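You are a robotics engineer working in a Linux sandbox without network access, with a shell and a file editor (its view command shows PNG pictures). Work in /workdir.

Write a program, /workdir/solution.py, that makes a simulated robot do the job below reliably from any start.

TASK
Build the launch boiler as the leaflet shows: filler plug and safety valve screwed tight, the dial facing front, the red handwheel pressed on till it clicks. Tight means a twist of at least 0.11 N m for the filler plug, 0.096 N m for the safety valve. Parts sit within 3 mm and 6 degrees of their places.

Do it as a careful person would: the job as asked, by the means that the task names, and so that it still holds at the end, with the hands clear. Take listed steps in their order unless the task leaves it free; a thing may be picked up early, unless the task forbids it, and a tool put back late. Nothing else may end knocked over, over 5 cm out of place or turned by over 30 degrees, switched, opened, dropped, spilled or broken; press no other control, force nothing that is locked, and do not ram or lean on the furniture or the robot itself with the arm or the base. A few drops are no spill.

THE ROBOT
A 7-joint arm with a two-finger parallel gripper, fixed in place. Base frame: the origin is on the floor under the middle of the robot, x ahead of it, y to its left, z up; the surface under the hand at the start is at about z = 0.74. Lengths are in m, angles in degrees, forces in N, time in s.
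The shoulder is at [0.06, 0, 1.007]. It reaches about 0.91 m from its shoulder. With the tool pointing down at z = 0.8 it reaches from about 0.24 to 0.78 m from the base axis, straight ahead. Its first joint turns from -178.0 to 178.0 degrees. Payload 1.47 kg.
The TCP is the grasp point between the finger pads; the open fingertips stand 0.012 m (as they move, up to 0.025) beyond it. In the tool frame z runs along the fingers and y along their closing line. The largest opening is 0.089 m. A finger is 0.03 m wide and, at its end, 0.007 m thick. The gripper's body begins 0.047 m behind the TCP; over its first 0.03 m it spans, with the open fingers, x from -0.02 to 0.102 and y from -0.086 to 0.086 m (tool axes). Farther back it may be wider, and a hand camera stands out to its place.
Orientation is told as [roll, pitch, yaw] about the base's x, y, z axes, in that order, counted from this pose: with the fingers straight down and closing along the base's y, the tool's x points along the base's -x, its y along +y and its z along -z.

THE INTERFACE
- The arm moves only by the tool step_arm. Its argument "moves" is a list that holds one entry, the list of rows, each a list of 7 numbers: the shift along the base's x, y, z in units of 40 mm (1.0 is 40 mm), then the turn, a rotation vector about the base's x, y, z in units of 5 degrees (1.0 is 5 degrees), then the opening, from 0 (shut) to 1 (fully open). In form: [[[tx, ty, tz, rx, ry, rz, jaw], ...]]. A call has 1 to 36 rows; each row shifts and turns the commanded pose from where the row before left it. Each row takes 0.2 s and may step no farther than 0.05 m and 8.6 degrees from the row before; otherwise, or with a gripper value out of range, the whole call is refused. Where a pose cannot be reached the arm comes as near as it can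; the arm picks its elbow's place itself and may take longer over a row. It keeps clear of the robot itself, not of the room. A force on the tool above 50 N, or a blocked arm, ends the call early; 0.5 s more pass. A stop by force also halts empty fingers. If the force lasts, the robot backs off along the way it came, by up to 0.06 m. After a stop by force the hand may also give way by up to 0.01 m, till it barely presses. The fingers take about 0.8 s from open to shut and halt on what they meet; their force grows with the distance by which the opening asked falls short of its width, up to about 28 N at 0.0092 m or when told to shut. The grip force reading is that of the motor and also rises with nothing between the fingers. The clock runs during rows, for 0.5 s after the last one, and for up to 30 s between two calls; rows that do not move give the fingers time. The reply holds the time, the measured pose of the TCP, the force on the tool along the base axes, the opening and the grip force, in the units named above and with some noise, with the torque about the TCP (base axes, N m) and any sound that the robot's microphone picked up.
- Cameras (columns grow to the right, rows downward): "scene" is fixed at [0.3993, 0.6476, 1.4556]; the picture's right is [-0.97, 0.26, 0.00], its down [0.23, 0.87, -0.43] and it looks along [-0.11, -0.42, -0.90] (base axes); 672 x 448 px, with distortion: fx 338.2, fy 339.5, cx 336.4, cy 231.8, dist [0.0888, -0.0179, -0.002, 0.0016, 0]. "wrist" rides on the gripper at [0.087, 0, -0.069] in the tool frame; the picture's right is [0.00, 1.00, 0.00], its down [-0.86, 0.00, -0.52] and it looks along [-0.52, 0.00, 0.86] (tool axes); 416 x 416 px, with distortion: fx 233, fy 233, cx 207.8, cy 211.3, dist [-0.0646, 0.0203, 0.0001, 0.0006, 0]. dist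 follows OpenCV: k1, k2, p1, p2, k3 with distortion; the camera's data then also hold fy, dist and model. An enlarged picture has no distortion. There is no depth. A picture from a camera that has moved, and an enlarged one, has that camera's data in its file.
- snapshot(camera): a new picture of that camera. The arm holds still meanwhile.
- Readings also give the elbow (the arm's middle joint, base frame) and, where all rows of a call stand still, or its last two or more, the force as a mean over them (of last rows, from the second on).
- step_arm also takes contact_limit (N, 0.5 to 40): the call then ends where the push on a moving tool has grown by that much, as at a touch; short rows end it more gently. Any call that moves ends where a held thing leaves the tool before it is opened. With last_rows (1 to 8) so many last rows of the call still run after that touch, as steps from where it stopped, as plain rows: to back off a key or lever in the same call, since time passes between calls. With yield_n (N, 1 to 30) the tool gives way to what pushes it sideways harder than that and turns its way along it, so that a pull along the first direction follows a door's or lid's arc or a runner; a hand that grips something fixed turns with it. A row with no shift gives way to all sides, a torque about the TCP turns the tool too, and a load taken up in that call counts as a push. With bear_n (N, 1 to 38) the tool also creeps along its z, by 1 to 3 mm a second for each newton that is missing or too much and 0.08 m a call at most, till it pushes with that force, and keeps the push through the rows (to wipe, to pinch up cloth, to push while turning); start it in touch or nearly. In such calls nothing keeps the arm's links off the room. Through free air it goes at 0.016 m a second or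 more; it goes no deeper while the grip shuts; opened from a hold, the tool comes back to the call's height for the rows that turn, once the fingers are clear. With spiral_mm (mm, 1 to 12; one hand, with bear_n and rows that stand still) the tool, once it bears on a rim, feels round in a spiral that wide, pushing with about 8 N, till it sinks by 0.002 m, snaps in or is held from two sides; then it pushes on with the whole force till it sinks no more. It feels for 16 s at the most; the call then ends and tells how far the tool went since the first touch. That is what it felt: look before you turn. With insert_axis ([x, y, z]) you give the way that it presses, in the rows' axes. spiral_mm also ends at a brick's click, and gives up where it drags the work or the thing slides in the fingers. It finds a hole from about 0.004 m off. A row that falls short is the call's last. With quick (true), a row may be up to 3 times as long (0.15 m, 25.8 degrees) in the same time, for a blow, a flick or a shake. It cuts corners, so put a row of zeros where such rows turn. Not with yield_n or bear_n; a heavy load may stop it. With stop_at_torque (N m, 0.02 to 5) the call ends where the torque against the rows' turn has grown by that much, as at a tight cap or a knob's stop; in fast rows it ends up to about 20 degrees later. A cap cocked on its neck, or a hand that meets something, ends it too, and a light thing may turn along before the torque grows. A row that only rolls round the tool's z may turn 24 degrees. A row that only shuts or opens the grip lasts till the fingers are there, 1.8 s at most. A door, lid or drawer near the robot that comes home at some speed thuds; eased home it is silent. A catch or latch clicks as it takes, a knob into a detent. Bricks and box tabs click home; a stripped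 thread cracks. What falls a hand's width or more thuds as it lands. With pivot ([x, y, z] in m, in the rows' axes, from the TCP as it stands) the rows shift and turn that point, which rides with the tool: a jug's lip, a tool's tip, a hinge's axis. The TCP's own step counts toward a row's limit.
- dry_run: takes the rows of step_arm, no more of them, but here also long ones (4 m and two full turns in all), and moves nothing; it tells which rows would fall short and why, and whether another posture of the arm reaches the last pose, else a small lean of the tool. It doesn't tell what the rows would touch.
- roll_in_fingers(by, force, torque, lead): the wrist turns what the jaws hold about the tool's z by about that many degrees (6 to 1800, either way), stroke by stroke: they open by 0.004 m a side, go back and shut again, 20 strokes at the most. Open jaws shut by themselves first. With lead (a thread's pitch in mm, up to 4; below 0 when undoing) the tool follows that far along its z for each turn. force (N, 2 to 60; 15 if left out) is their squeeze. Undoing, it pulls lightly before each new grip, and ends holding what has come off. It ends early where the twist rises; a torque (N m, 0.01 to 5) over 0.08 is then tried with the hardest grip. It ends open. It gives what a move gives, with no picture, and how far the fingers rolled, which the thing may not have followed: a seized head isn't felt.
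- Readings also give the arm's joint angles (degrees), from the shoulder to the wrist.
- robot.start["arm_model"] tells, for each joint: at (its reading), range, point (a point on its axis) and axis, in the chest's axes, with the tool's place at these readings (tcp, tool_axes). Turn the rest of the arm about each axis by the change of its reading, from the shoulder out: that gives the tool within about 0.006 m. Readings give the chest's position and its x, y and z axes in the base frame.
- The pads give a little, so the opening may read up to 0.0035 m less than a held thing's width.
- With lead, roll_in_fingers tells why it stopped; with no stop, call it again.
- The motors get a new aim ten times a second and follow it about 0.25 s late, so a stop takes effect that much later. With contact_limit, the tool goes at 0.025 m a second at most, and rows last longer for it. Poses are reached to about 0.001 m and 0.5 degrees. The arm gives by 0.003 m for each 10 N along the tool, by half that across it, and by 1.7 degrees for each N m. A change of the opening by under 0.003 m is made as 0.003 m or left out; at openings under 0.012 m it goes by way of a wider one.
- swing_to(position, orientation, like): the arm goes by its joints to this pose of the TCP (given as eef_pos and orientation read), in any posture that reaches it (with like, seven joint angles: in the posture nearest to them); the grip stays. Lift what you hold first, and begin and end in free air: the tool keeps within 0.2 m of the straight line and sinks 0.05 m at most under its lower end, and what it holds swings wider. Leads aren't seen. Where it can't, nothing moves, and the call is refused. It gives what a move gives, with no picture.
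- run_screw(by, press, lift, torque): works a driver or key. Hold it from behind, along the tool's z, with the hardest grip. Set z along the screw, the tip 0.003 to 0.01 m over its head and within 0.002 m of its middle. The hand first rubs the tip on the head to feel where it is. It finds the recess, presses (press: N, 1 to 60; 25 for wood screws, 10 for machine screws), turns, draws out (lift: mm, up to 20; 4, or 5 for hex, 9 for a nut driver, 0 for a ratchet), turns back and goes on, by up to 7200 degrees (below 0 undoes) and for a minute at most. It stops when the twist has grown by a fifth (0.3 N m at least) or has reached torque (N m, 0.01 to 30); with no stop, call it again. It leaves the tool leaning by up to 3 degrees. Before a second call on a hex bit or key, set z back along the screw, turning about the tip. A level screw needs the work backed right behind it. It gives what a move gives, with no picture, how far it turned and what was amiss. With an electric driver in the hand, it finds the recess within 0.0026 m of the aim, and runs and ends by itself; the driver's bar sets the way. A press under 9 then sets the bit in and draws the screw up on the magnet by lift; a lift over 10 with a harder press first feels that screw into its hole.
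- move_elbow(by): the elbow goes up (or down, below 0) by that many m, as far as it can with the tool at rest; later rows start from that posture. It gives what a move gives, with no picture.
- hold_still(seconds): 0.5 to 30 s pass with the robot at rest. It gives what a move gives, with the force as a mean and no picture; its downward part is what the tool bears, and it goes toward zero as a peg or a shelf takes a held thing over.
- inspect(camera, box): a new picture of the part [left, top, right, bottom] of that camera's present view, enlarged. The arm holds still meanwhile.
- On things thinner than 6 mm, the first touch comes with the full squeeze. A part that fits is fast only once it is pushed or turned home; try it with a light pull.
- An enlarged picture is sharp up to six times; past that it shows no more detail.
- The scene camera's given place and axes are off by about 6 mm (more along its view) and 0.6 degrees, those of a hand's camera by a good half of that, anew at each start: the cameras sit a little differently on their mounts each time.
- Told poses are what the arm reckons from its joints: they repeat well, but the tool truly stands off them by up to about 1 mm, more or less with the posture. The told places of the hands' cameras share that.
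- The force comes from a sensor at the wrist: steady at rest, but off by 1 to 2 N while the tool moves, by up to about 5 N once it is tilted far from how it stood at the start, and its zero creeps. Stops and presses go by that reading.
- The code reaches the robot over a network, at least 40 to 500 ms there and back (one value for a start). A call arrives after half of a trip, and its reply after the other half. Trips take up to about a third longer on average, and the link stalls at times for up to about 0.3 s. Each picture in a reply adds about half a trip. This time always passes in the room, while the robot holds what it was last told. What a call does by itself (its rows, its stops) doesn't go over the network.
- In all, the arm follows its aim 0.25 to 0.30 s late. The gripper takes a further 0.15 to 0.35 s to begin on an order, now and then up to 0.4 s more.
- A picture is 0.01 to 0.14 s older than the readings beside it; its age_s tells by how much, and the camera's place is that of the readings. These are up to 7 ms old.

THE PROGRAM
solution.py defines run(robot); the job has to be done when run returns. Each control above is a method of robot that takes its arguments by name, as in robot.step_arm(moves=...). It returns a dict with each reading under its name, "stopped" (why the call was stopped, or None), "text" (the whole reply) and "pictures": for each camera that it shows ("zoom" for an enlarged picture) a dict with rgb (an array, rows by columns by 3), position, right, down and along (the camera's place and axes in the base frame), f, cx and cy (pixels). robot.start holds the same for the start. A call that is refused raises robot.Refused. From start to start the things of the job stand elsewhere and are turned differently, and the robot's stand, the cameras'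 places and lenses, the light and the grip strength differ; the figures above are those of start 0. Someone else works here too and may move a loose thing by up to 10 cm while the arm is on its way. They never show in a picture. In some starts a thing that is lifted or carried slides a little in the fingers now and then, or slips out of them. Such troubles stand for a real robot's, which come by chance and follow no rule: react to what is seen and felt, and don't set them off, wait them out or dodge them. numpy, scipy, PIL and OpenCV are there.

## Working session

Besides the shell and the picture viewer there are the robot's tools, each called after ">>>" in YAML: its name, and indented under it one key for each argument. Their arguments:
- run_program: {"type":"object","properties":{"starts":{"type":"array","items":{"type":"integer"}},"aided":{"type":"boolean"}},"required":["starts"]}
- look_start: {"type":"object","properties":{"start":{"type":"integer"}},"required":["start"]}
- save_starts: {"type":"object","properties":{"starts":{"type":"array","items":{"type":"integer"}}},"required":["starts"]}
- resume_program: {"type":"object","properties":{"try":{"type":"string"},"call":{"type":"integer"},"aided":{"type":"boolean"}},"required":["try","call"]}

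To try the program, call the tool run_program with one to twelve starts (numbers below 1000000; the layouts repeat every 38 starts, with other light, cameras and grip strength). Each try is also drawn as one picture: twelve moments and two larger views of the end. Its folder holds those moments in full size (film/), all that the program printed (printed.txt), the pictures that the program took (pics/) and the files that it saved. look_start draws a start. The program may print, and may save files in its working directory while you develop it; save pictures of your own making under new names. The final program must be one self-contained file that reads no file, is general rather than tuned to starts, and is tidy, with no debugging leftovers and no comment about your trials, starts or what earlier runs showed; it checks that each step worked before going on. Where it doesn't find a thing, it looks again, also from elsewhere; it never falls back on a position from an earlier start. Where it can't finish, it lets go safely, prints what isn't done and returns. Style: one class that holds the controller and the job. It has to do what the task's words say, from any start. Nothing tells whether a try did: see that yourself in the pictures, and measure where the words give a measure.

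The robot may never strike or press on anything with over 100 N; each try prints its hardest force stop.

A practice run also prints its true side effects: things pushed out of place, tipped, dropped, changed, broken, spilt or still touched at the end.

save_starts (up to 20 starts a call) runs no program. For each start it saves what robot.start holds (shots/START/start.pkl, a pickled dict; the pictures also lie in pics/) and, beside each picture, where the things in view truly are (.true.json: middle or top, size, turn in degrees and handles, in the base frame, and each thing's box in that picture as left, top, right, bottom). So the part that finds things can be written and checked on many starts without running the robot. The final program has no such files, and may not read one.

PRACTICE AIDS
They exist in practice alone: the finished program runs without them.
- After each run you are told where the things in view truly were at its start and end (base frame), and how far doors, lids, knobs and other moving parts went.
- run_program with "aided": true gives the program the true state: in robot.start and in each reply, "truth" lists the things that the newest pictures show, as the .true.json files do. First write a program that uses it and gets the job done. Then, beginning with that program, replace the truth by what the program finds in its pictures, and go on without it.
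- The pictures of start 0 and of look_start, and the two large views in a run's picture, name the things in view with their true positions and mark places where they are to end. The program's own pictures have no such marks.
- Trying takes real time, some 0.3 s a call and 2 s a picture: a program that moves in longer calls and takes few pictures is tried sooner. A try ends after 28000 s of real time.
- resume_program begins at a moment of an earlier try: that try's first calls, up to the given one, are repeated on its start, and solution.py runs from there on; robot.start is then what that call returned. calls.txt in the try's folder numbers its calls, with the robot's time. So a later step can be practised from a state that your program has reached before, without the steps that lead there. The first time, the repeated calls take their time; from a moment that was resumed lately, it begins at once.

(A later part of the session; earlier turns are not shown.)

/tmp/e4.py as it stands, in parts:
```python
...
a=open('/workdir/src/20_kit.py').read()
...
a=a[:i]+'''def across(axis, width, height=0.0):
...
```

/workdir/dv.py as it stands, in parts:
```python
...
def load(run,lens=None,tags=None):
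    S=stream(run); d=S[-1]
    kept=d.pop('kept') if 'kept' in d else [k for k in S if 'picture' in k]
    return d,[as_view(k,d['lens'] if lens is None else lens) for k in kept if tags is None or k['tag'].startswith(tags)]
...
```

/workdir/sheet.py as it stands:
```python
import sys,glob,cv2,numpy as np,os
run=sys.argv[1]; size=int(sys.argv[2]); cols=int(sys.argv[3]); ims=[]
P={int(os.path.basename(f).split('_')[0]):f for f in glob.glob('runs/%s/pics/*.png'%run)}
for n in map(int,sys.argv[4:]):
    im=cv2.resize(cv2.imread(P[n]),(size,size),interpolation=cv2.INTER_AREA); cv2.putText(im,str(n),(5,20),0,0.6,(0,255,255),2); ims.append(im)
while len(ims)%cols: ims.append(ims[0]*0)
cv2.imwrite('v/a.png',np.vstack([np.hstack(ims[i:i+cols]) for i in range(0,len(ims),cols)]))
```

View /workdir/v/a.png

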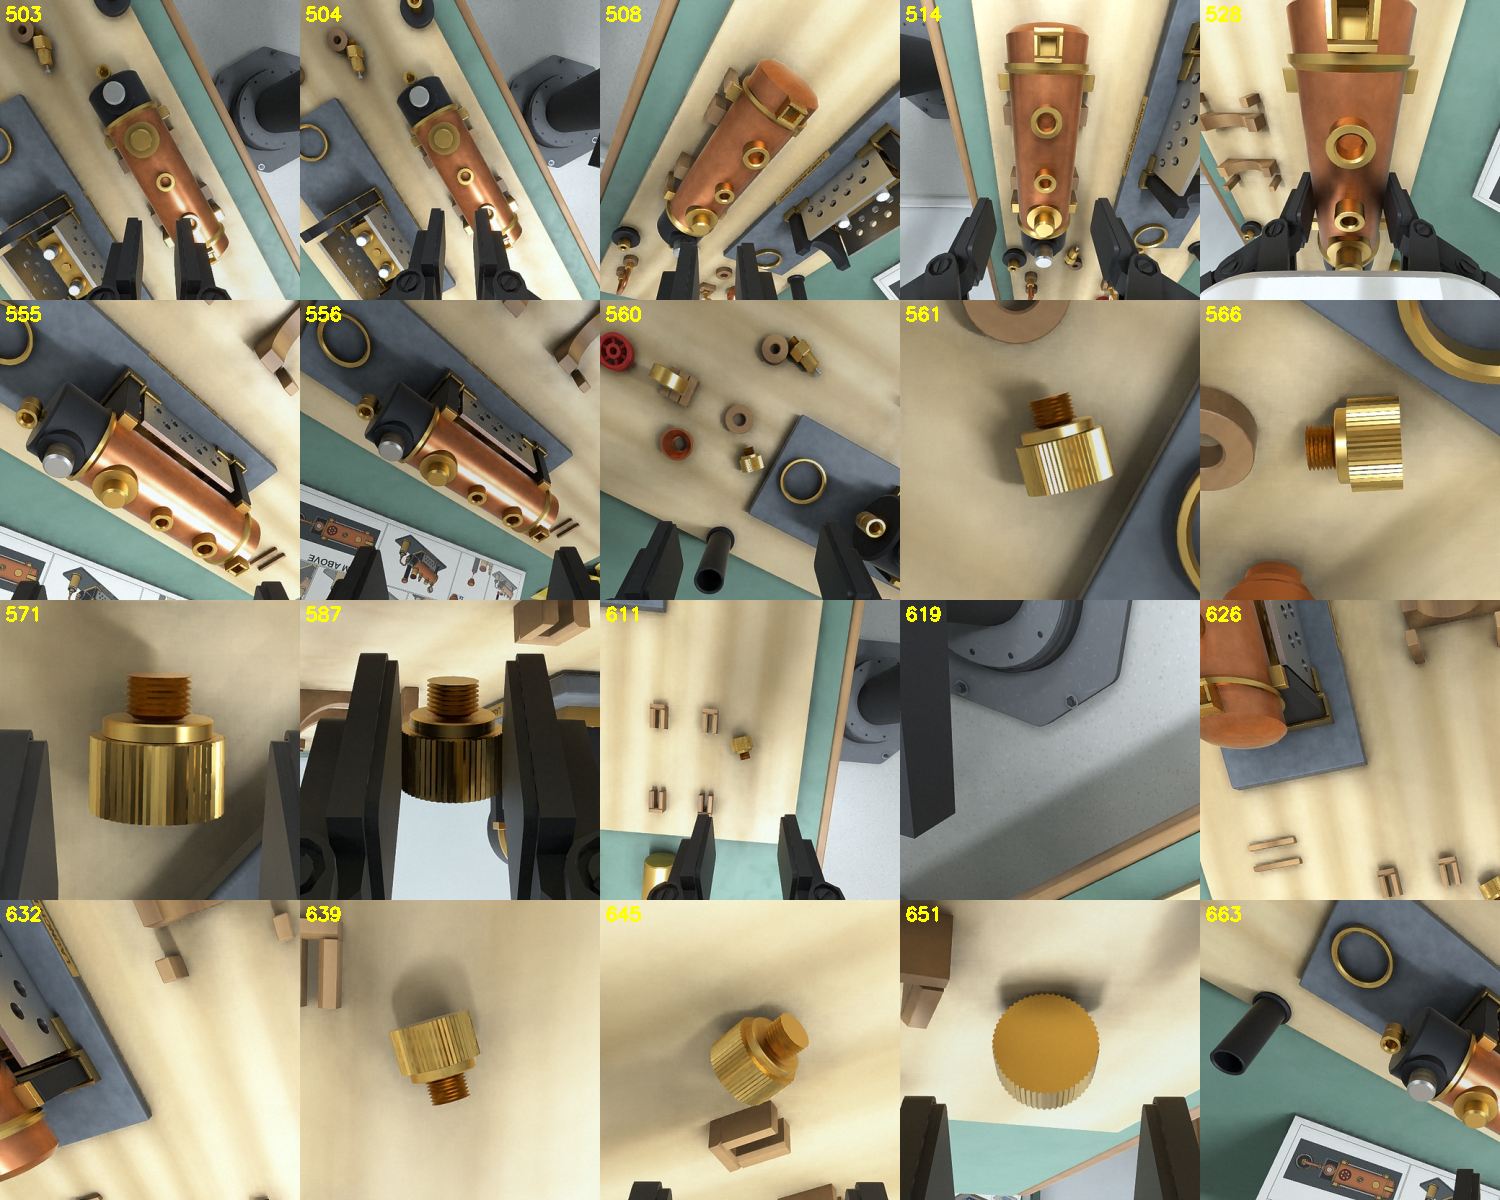

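```bash
cd /workdir && python3 - <<'EOF'
import glob,os,json
P=sorted((int(os.path.basename(f).split('_')[0]),f) for f in glob.glob('runs/031_start242/pics/*.json'))
import numpy as np
R=np.array([[.7071,-.7071],[.7071,.7071]])
for n,f in P:
    if 555<n<760:
        j=json.load(open(f)); 
        if n==560: print(j.keys())
        p=np.array(j['position']); a=np.array(j['along']); hit=p+a*(0.752-p[2])/min(a[2],-1e-3)
        print(n,(R@(p[:2]-(0.443,0.396))*1000).round().astype(int),int(p[2]*1000-752),(R@(hit[:2]-(0.443,0.396))*1000).round().astype(int),int(j['f']),end=' | ')
EOF
python3 sheet.py 031_start242 300 5 669 670 671 672 676 679 680 681 686 687 689 690 695 697 702 703 708 714 715 716
```

```text
556 [ 133 -137] 300 [-71 100] 421 | dict_keys(['position', 'right', 'down', 'along', 'f', 'cx', 'cy', 'age_s'])
560 [221 -13] 250 [198  31] 349 | 561 [221 -13] 251 [198  32] 1377 | 566 [125 -62] 135 [244  31] 980 | 571 [227 -13] 161 [223  -9] 1318 | 587 [-365 -178] 58 [-201 -134] 880 | 611 [-216 -143] 252 [-265 -146] 330 | 619 [-324 -326] 300 [-217 -100] 569 | 620 [-324 -326] 300 [-217 -100] 571 | 621 [-324 -326] 300 [-217 -100] 584 | 622 [-324 -326] 300 [-217 -100] 591 | 626 [-208 -151] 359 [-276 -137] 573 | 627 [-208 -151] 359 [-276 -137] 576 | 628 [-208 -151] 359 [-276 -137] 583 | 629 [-208 -151] 359 [-276 -137] 588 | 632 [ -45 -198] 299 [-285 -132] 569 | 633 [ -45 -198] 299 [-285 -132] 572 | 634 [ -45 -198] 299 [-285 -132] 581 | 635 [ -45 -198] 299 [-285 -132] 592 | 638 [-201 -141] 249 [-249 -143] 328 | 639 [-201 -141] 249 [-249 -143] 1249 | 645 [-272 -238] 135 [-203 -105] 847 | 651 [-91 -95] 58 [-228 -141] 953 | 663 [ 152 -149] 301 [-46  92] 529 | 664 [ 152 -149] 301 [-46  92] 531 | 665 [ 152 -149] 301 [-46  92] 1200 | 666 [ 152 -149] 301 [-46  92] 1374 | 667 [ 152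 -149] 301 [-46  92] 1374 | 668 [ 152 -149] 301 [-46  92] 1024 | 669 [ 152 -149] 301 [-46  92] 1213 | 670 [ 152 -149] 301 [-46  92] 1219 | 671 [ 152 -149] 301 [-46  92] 1086 | 672 [ 152 -149] 301 [-46  92] 450 | 676 [-120 -121] 302 [123  77] 530 | 677 [-120 -121] 302 [123  77] 531 | 678 [-120 -121] 302 [123  77] 1044 | 679 [-120 -121] 302 [123  77] 1354 | 680 [-120 -121] 302 [123  77] 1372 | 681 [-120 -121] 302 [123  77] 1003 | 686 [ -54 -173] 302 [ 83 108] 529 | 687 [ -54 -173] 302 [ 83 108] 531 | 688 [ -54 -173] 302 [ 83 108] 1070 | 689 [ -54 -173] 302 [ 83 108] 1359 | 690 [ -54 -173] 302 [ 83 108] 1371 | 691 [ -54 -173] 302 [ 83 108] 1029 | 695 [-218 -269] 299 [-150  -26] 569 | 696 [-218 -269] 299 [-150  -26] 572 | 697 [-218 -269] 299 [-150  -26] 582 | 698 [-218 -269] 299 [-150  -26] 592 | 702 [-135  -89] 359 [-199  -58] 573 | 703 [-135  -89] 359 [-199  -58] 575 | 704 [-135  -89] 359 [-199  -58] 584 | 705 [-135  -89] 359 [-199  -58] 588 | 708 [ 36 -96] 299 [-214  -71] 582 | 709 [ 36 -96] 299 [-214  -71] 589 | 714 [ -98 -185] 356 [124 111] 573 | 715 [ -98 -185] 356 [124 111] 573 | 716 [ -98 -185] 356 [124 111] 588 | 717 [ -98 -185] 356 [124 111] 585 | 722 [ 70 -12] 438 [-10  20] 576 | 723 [ 70 -12] 438 [-10  20] 591 | 726 [ 246 -106] 355 [-84  63] 567 | 727 [ 246 -106] 355 [-84  64] 571 | 728 [ 246 -106] 355 [-84  64] 576 | 729 [ 246 -106] 355 [-85  64] 588 | 733 [-244  -53] 249 [-293  -55] 327 | 734 [-244  -53] 249 [-293  -55] 1203 | 738 [-315 -152] 133 [-247  -20] 896 | 743 [-203   71] 58 [-267  -55] 971 | 756 [ 152 -151] 302 [-47  94] 532 | 757 [ 152 -151] 302 [-47  93] 534 | 758 [ 152 -151] 302 [-47  93] 1199 | 759 [ 152 -151] 302 [-47  93] 1374 | 
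```

View /workdir/v/a.png

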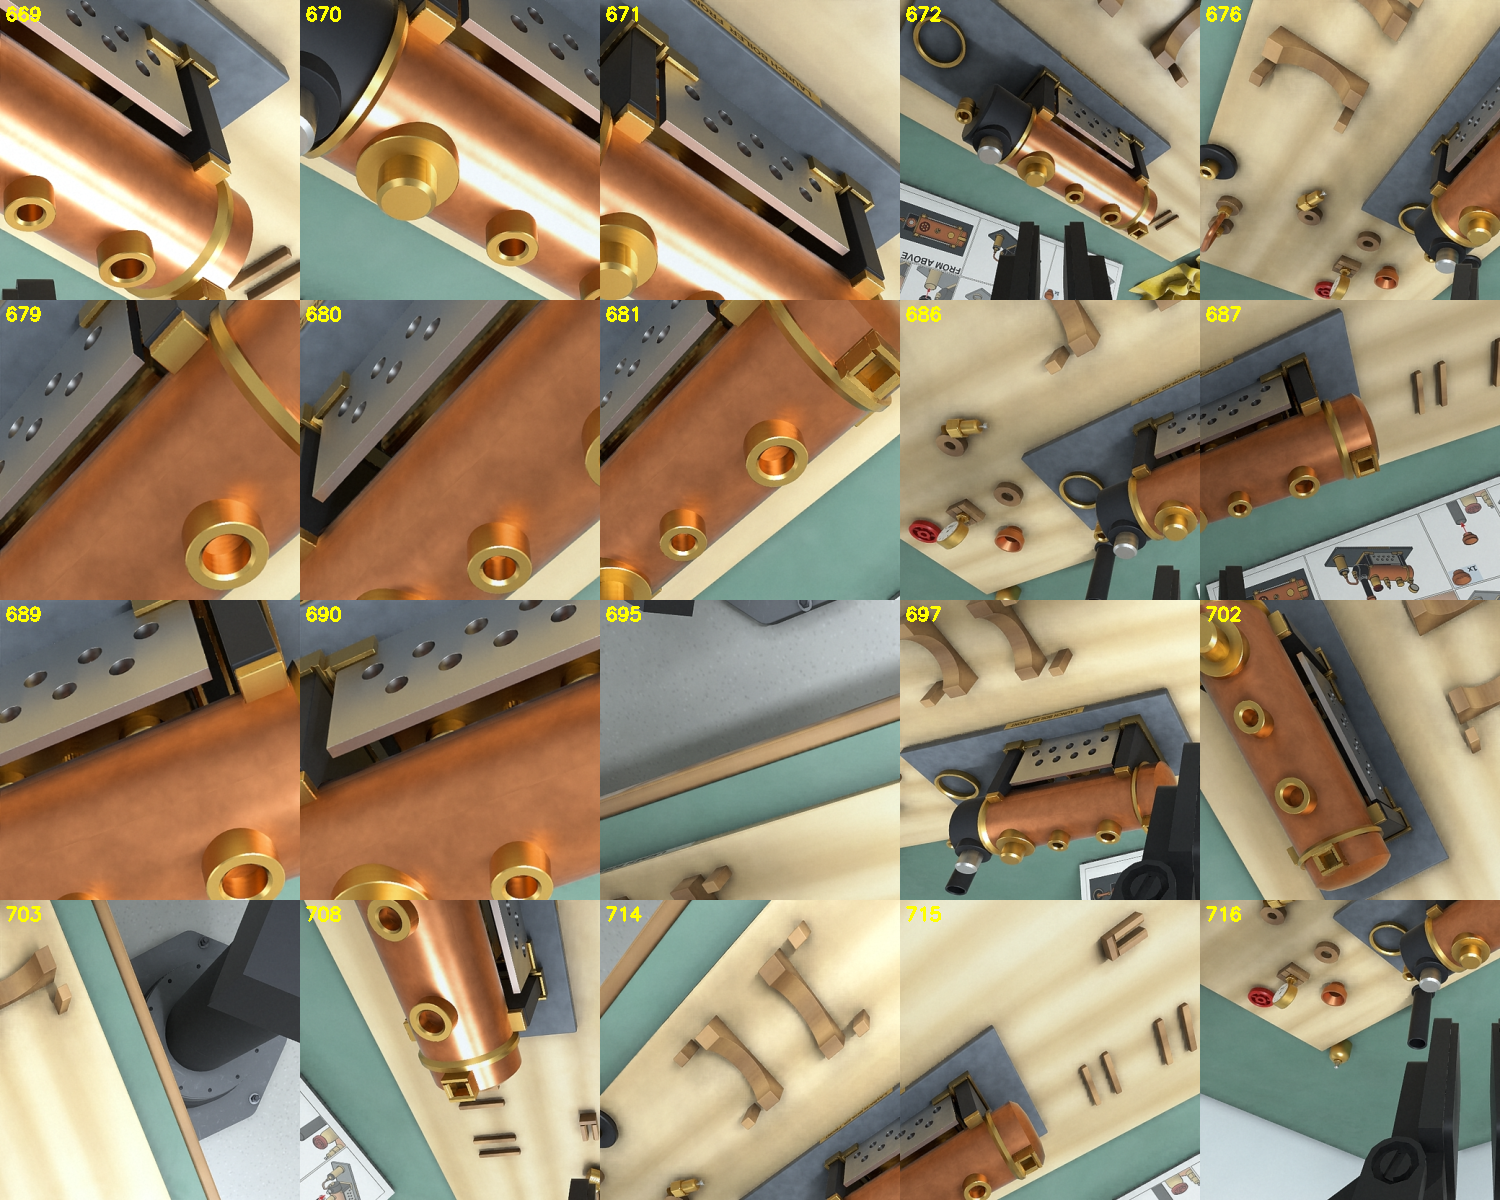

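```bash
cd /workdir && python3 - <<'EOF'
import glob,os,json
import numpy as np
P=sorted((int(os.path.basename(f).split('_')[0]),f) for f in glob.glob('runs/031_start242/pics/*.json'))
R=np.array([[.7071,-.7071],[.7071,.7071]]); last=None
for n,f in P:
    if 730<n<860:
        j=json.load(open(f)); p=np.array(j['position']); a=np.array(j['along']); hit=p+a*(0.752-p[2])/min(a[2],-1e-3)
        if last is None or np.linalg.norm(p-last)>0.002: print(n,(R@(p[:2]-(0.443,0.396))*1000).round().astype(int),int(p[2]*1000-752),(R@(hit[:2]-(0.443,0.396))*1000).round().astype(int),int(j['f']))
        last=p
EOF
python3 sheet.py 031_start242 400 4 733 734 738 743; sed -n 1,1200p runs/031_start242/calls.txt | awk '$4!="dry_run"{n++; if (n>=738 && n<=758) printf "%s(%d):%s:%s ", $1,n,$2,substr($4,1,3)}'; echo; for f in runs/02[5-8]*/log.txt; do grep -B12 "slipped out" $f | grep "plan \|slipped out" | cut -c1-150; done | grep -B1 "slipped out" | grep "plan " | sed 's/.*plan //' | cut -c1-120
```

```text
733 [-244  -53] 249 [-293  -55] 327
738 [-315 -152] 133 [-247  -20] 896
743 [-203   71] 58 [-267  -55] 971
756 [ 152 -151] 302 [-47  94] 532
770 [-119 -120] 301 [126  77] 526
779 [ -54 -174] 302 [ 84 108] 529
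787 [-401 -197] 298 [-218  -28] 569
793 [-270  -89] 358 [-234  -28] 573
800 [ -63 -121] 298 [-301  -46] 569
806 [-105  -92] 393 [-337  -11] 646
815 [ 166 -142] 393 [-25  15] 651
829 [ 466 -137] 392 [277  19] 651
843 [196  84] 393 [385 -72] 647
852 [-104   82] 393 [ 85 -74] 647
833(738):1315.5:ins 834(739):1315.6:ins 835(740):1315.7:ins 837(741):1338.4:ste 838(742):1338.5:ins 839(743):1338.7:ins 841(744):1346.8:ste 842(745):1352.2:ste 843(746):1352.3:ins 845(747):1358.9:ste 846(748):1359.0:ins 847(749):1359.1:ins 848(750):1359.2:ins 849(751):1359.3:ins 850(752):1359.5:ins 851(753):1360.7:ste 853(754):1364.3:ste 854(755):1364.3:ins 855(756):1364.4:ins 856(757):1364.5:ins 857(758):1364.6:ins 
wick 2 final cost 2.7 pitch 0 w12 open 25/25 tip [0. 0. 8.] lean 2 0
saddle 1 final cost 0.9 pitch 0 w12 open 25/25 tip [ 0.  0. 24.] lean 0 0
barrel final cost 1.3 pitch 0 w54 open 67/67 tip [13.8  0.  -6. ] lean 0 0
plug final cost 1.7 pitch 0 w22 open 35/35 tip [ 0.  0. 12.] lean 1 0
dome final cost 1.5 pitch 0 w30 open 43/43 tip [0. 0. 7.] lean 0 0
dial final cost 0.8 pitch 0 w12 open 25/25 tip [ 0.  0. 20.] lean 1 0
wheel final cost 2.1 pitch 0 w32 open 45/45 tip [0.  0.  0.5] lean 0 0
bend final cost 0.9 pitch 0 w6 open 19/19 tip [ 0.  0. 22.] lean 1 0
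bend via cost 8.5 pitch -30 w46 open 59/59 tip [-0.   8.6 15.9] lean 66 30
bend final cost 0.9 pitch 0 w6 open 19/19 tip [ 0.  0. 19.] lean 1 0
saddle 2 final cost 0.9 pitch 0 w12 open 25/25 tip [ 0.  0. 24.] lean 0 0
saddle 2 final cost 5.0 pitch -60 w72 open 85/85 tip [-4.7 -0.  28.2] lean 29 60
barrel final cost 1.3 pitch 0 w54 open 67/67 tip [13.8  0.  -6. ] lean 0 0
dome final cost 1.4 pitch 0 w30 open 43/43 tip [0. 0. 6.] lean 0 0
dome final cost 1.4 pitch 0 w30 open 43/43 tip [0. 0. 6.] lean 0 0
dome final cost 1.4 pitch 0 w30 open 43/43 tip [0. 0. 6.] lean 0 0
bend final cost 0.9 pitch 0 w6 open 19/19 tip [ 0.  0. 22.] lean 1 0
bend final cost 0.9 pitch 0 w6 open 19/19 tip [ 0.  0. 22.] lean 1 0
funnel top final cost 1.6 pitch 0 w30 open 43/43 tip [0. 0. 7.] lean 0 0
wick 1 final cost 2.7 pitch 0 w12 open 25/25 tip [0. 0. 8.] lean 1 0
wick 2 final cost 3.4 pitch 8 w12 open 25/25 tip [-13.8  -0.   10.8] lean 8 7
shield 2 final cost 0.8 pitch 0 w4 open 17/17 tip [ 0.  0. 25.] lean 0 0
barrel final cost 1.3 pitch 0 w54 open 67/67 tip [13.8  0.  -6. ] lean 0 0
valve final cost 1.4 pitch 0 w12 open 25/25 tip [ 0.   0.  20.5] lean 0 0
dome final cost 1.9 pitch 15 w30 open 43/43 tip [-3.1  0.   9.5] lean 15 15
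wheel final cost 2.6 pitch 38 w32 open 45/45 tip [-13.5   0.    6.5] lean 7 37
separator final cost 0.9 pitch 0 w36 open 49/49 tip [ 0.  0. 31.] lean 0 0
separator final cost 1.0 pitch 8 w36 open 49/49 tip [-3.   0.  31.1] lean 4 7
wick 1 final cost 2.9 pitch 0 w12 open 25/25 tip [-8.  0.  8.] lean 0 0
barrel final cost 1.3 pitch 0 w54 open 67/67 tip [13.8  0.  -6. ] lean 0 0
plug final cost 1.7 pitch 0 w22 open 35/35 tip [ 0.  0. 12.] lean 1 0
valve final cost 1.4 pitch 0 w12 open 25/25 tip [ 0.   0.  20.5] lean 1 0
separator final cost 1.4 pitch 22 w36 open 49/49 tip [-5.3  0.  33.9] lean 22 22
separator final cost 5.0 pitch 75 w36 open 49/49 tip [-6.2  0.  38.7] lean 22 75
funnel final cost 0.9 pitch 0 w22 open 35/35 tip [ 0.  0. 49.] lean 0 0
funnel final cost 0.9 pitch 0 w22 open 35/35 tip [ 0.  0. 49.] lean 0 0
wick 2 final cost 2.9 pitch 0 w12 open 25/25 tip [0. 0. 8.] lean 0 0
saddle 2 final cost 0.9 pitch 0 w12 open 25/25 tip [ 0.  0. 24.] lean 0 0
barrel final cost 1.3 pitch 0 w54 open 67/67 tip [13.8  0.  -6. ] lean 0 0
dome final cost 1.4 pitch 0 w30 open 43/43 tip [0. 0. 6.] lean 0 0
dial final cost 0.8 pitch 0 w12 open 25/25 tip [ 0.  0. 20.] lean 1 0
wheel final cost 2.0 pitch 0 w32 open 45/45 tip [0.  0.  0.5] lean 0 0
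separator final cost 0.9 pitch 8 w36 open 49/49 tip [-3.   0.  31.1] lean 8 7
separator final cost 3.5 pitch 45 w36 open 49/49 tip [-2.2  0.  28.8] lean 45 45
funnel top final cost 1.6 pitch 0 w30 open 43/43 tip [0. 0. 7.] lean 0 0
burner final cost 1.0 pitch 0 w30 open 43/43 tip [0.  0.  7.5] lean 1 0
wick 1 final cost 3.0 pitch 0 w12 open 25/25 tip [12.  0.  8.] lean 0 0
shield 1 final cost 0.8 pitch 0 w4 open 17/17 tip [ 0.  0. 25.] lean 0 0
plug final cost 1.6 pitch 0 w22 open 35/35 tip [ 0.  0. 11.] lean 1 0
plug final cost 9.3 pitch 82 w22 open 26/35 tip [-7.1 -0.  30.2] lean 8 83
separator final cost 0.9 pitch 0 w36 open 49/49 tip [ 0.  0. 31.] lean 0 0
funnel final cost 0.9 pitch 0 w22 open 35/35 tip [ 0.  0. 49.] lean 0 0
burner final cost 2.1 pitch -15 w30 open 43/43 tip [ 6.   0.  12.8] lean 32 15
burner final cost 3.1 pitch 0 w30 open 43/43 tip [27.   0.  11.5] lean 26 0
shield 2 final cost 0.8 pitch 0 w4 open 17/17 tip [ 0.  0. 25.] lean 0 0
shield 2 final cost 0.8 pitch 0 w4 open 17/17 tip [ 0.  0. 25.] lean 1 0
barrel final cost 1.3 pitch 0 w54 open 67/67 tip [13.8  0.  -6. ] lean 0 0
dial final cost 0.8 pitch 0 w12 open 25/25 tip [ 0.  0. 20.] lean 1 0
separator top final cost 1.7 pitch 8 w16 open 29/29 tip [-1.7 -0.  15.6] lean 8 7
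separator top final cost 1.7 pitch 8 w16 open 29/29 tip [-1.7 -0.  15.6] lean 8 7
bend final cost 0.9 pitch 0 w6 open 19/19 tip [ 0.  0. 22.] lean 1 0
wick 1 final cost 2.8 pitch 0 w12 open 25/25 tip [0. 0. 8.] lean 1 0
saddle 2 final cost 0.9 pitch 0 w12 open 25/25 tip [ 0.  0. 24.] lean 0 0
saddle 2 final cost 0.9 pitch 0 w12 open 25/25 tip [ 0.  0. 24.] lean 0 0
shield 1 final cost 0.8 pitch 0 w4 open 17/17 tip [ 0.  0. 25.] lean 0 0
shield 2 final cost 0.8 pitch 0 w4 open 17/17 tip [ 0.  0. 25.] lean 0 0
plug final cost 1.6 pitch 0 w22 open 35/35 tip [ 0.  0. 11.] lean 1 0
dome final cost 1.4 pitch 0 w30 open 43/43 tip [0. 0. 6.] lean 1 0
bend final cost 0.9 pitch 0 w6 open 19/19 tip [ 0.  0. 22.] lean 1 0
funnel final cost 0.9 pitch 0 w22 open 35/35 tip [ 0.  0. 49.] lean 0 0
burner final cost 1.0 pitch 0 w30 open 43/43 tip [0.  0.  8.5] lean 1 0
wick 2 final cost 2.7 pitch 0 w12 open 25/25 tip [0. 0. 8.] lean 0 0
saddle 1 final cost 0.9 pitch 0 w12 open 25/25 tip [ 0.  0. 24.] lean 0 0
shield 2 final cost 0.8 pitch 0 w4 open 17/17 tip [ 0.  0. 25.] lean 0 0
barrel final cost 1.3 pitch 0 w54 open 67/67 tip [13.8  0.  -6. ] lean 0 0
burner final cost 1.1 pitch 0 w30 open 43/43 tip [0.  0.  8.5] lean 14 0
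burner final cost 1.1 pitch 0 w30 open 43/43 tip [0.  0.  8.5] lean 13 0
shield 1 final cost 0.8 pitch 0 w4 open 17/17 tip [ 0.  0. 25.] lean 0 0
plug final cost 1.6 pitch 0 w22 open 35/35 tip [ 0.  0. 11.] lean 1 0
valve final cost 1.4 pitch 0 w12 open 25/25 tip [ 0.   0.  20.5] lean 1 0
dome final cost 2.1 pitch 15 w30 open 43/43 tip [-12.    0.   10.8] lean 16 15
wheel final cost 2.0 pitch 0 w32 open 45/45 tip [0.  0.  0.5] lean 0 0
bend final cost 0.9 pitch 0 w6 open 19/19 tip [ 0.  0. 22.] lean 2 0
bend via cost 5.0 pitch 30 w46 open 59/59 tip [ 0.  -8.6 15.9] lean 46 30
bend final cost 0.9 pitch 0 w6 open 19/19 tip [ 0.  0. 22.] lean 1 0
funnel top final cost 1.9 pitch 15 w30 open 43/43 tip [-2.4  0.   9.2] lean 15 15
barrel final cost 1.3 pitch 0 w54 open 67/67 tip [13.8  0.  -6. ] lean 1 0
barrel final cost 5.3 pitch -15 w54 open 67/67 tip [28.9  0.  -2.8] lean 41 15
barrel via cost 4.7 pitch 158 w54 open 67/67 tip [11.3  0.8  0.3] lean 33 47
barrel via cost 4.4 pitch 158 w54 open 67/67 tip [14.1  1.8  0.8] lean 24 47
valve final cost 1.4 pitch 0 w12 open 25/25 tip [ 0.   0.  20.5] lean 0 0
separator final cost 0.9 pitch 0 w36 open 49/49 tip [ 0.  0. 31.] lean 0 0
bend final cost 0.9 pitch 0 w6 open 19/19 tip [ 0.  0. 22.] lean 1 0
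saddle 1 final cost 0.9 pitch 0 w12 open 25/25 tip [ 0.  0. 24.] lean 0 0
plug final cost 1.7 pitch 0 w22 open 35/35 tip [ 0.  0. 11.] lean 1 0
burner final cost 1.3 pitch -8 w30 open 43/43 tip [ 0.3 -0.  10. ] lean 15 8
burner final cost 1.0 pitch 0 w30 open 43/43 tip [0.  0.  7.5] lean 1 0
plug final cost 1.4 pitch 0 w22 open 35/35 tip [0. 0. 9.] lean 1 0
funnel top final cost 3.2 pitch 52 w30 open 43/43 tip [-5.3 -0.  11.5] lean 11 53
dome final cost 5.3 pitch 68 w30 open 43/43 tip [-7.4  0.  21.2] lean 22 67
burner final cost 1.4 pitch 8 w30 open 43/43 tip [-0.3  0.  10. ] lean 14 7
saddle 2 final cost 2.0 pitch 30 w72 open 85/85 tip [-7.7 -0.  33.6] lean 29 30
separator final cost 0.9 pitch 0 w36 open 49/49 tip [ 0.  0. 31.] lean 0 0
valve via cost 2.4 pitch 90 w18 open 31/31 tip [ 0.   5.  16.5] lean 0 0
wheel final cost 2.0 pitch 0 w32 open 45/45 tip [0.  0.  0.5] lean 0 0
funnel top final cost 1.6 pitch 0 w30 open 43/43 tip [0. 0. 7.] lean 0 0
barrel final cost 1.3 pitch 0 w54 open 67/67 tip [13.8  0.  -6. ] lean 0 0
dome via cost 6.6 pitch 82 w30 open 43/43 tip [-3.4  0.  14.5] lean 21 67
separator final cost 4.6 pitch 68 w36 open 49/49 tip [-3.8  0.  29.4] lean 27 67
shield 2 final cost 0.8 pitch 0 w4 open 17/17 tip [ 0.  0. 25.] lean 0 0
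wheel final cost 2.5 pitch 8 w32 open 45/45 tip [-12.4   0.    2.1] lean 8 7
burner final cost 1.6 pitch 0 w84 open 89/89 tip [-0.   3.  11.5] lean 0 0
burner final cost 1.7 pitch -8 w30 open 43/43 tip [ 0.1  0.  11. ] lean 7 7
saddle 1 final cost 0.9 pitch 0 w12 open 25/25 tip [ 0.  0. 24.] lean 0 0
bend final cost 0.9 pitch 0 w6 open 19/19 tip [ 0.  0. 22.] lean 1 0
burner final cost 1.0 pitch 0 w30 open 43/43 tip [0.  0.  8.5] lean 1 0
shield 1 final cost 0.9 pitch 0 w4 open 17/17 tip [ 0.  0. 25.] lean 0 0
separator final cost 0.9 pitch 0 w36 open 49/49 tip [ 0.  0. 31.] lean 0 0
```

View /workdir/v/a.png

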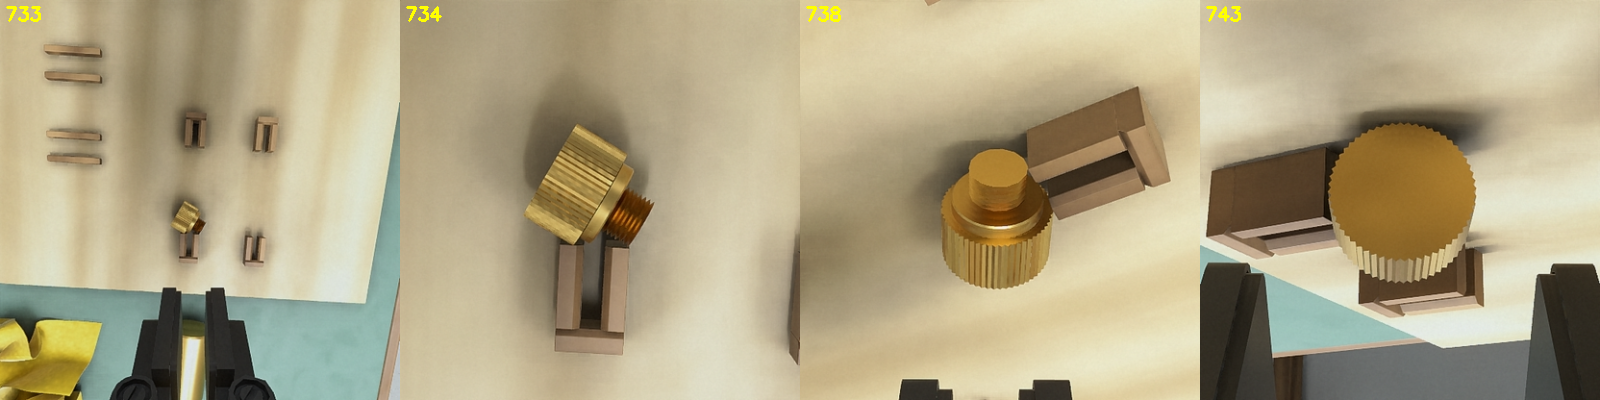

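```bash
cd /workdir && cmp solution.py final_031.py && echo same && ls runs | grep '^031' && ls runs/031_start251 runs/031_start251/film && cat sheet.py
```

```text
same
031_start236
031_start239
031_start242
031_start245
031_start248
031_start251
031_start254
031_start257
031_start260
031_start263
031_start266
031_start269
runs/031_start251:
calls.txt
film
film.png
pics
printed.txt
solution.py

runs/031_start251/film:
00_0s.png
01_47s.png
02_93s.png
03_199s.png
04_332s.png
05_532s.png
06_735s.png
07_1011s.png
08_1386s.png
09_1711s.png
10_2002s.png
11_2393s.png
import sys,glob,cv2,numpy as np,os
run=sys.argv[1]; size=int(sys.argv[2]); cols=int(sys.argv[3]); ims=[]
P={int(os.path.basename(f).split('_')[0]):f for f in glob.glob('runs/%s/pics/*.png'%run)}
for n in map(int,sys.argv[4:]):
    im=cv2.resize(cv2.imread(P[n]),(size,size),interpolation=cv2.INTER_AREA); cv2.putText(im,str(n),(5,20),0,0.6,(0,255,255),2); ims.append(im)
while len(ims)%cols: ims.append(ims[0]*0)
cv2.imwrite('v/a.png',np.vstack([np.hstack(ims[i:i+cols]) for i in range(0,len(ims),cols)]))
```

```bash
cd /workdir && for s in 236 239 242 245 248 251 254 257 260 263 266 269; do echo "=== $s"; cat runs/031_start$s/printed.txt | tail -n 30; done
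```

```text
=== 236
the saddle 1 does not sit in its place
the boiler is built
=== 239
the separator top slipped out of the fingers
the funnel slipped out of the fingers
the funnel top slipped out of the fingers
the funnel top slipped out of the fingers
the boiler is built
=== 242
the plug slipped out of the fingers
the plug slipped out of the fingers
the plug was not found
the plug was not found
the plug was not found
the plug was not found
the plug was not found
the plug was not found
the plug could not be put in its place
not done: plug, valve, dome, dial, wheel, separator, separator top, bend, funnel, funnel top
=== 245
the boiler is built
=== 248
the shield 1 slipped out of the fingers
the shield 2 slipped out of the fingers
the boiler is built
=== 251
the funnel slipped out of the fingers
the boiler is built
=== 254
the boiler is built
=== 257
the saddle 1 slipped out of the fingers
the funnel top slipped out of the fingers
the boiler is built
=== 260
the boiler is built
=== 263
the boiler is built
=== 266
the barrel slipped out of the fingers
the wheel slipped out of the fingers
the wheel slipped out of the fingers
the wheel did not click and is taken to be upside down
the arm did not get there: no clear way
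the boiler is built
=== 269
the wick 1 is no longer there
the boiler is built
```

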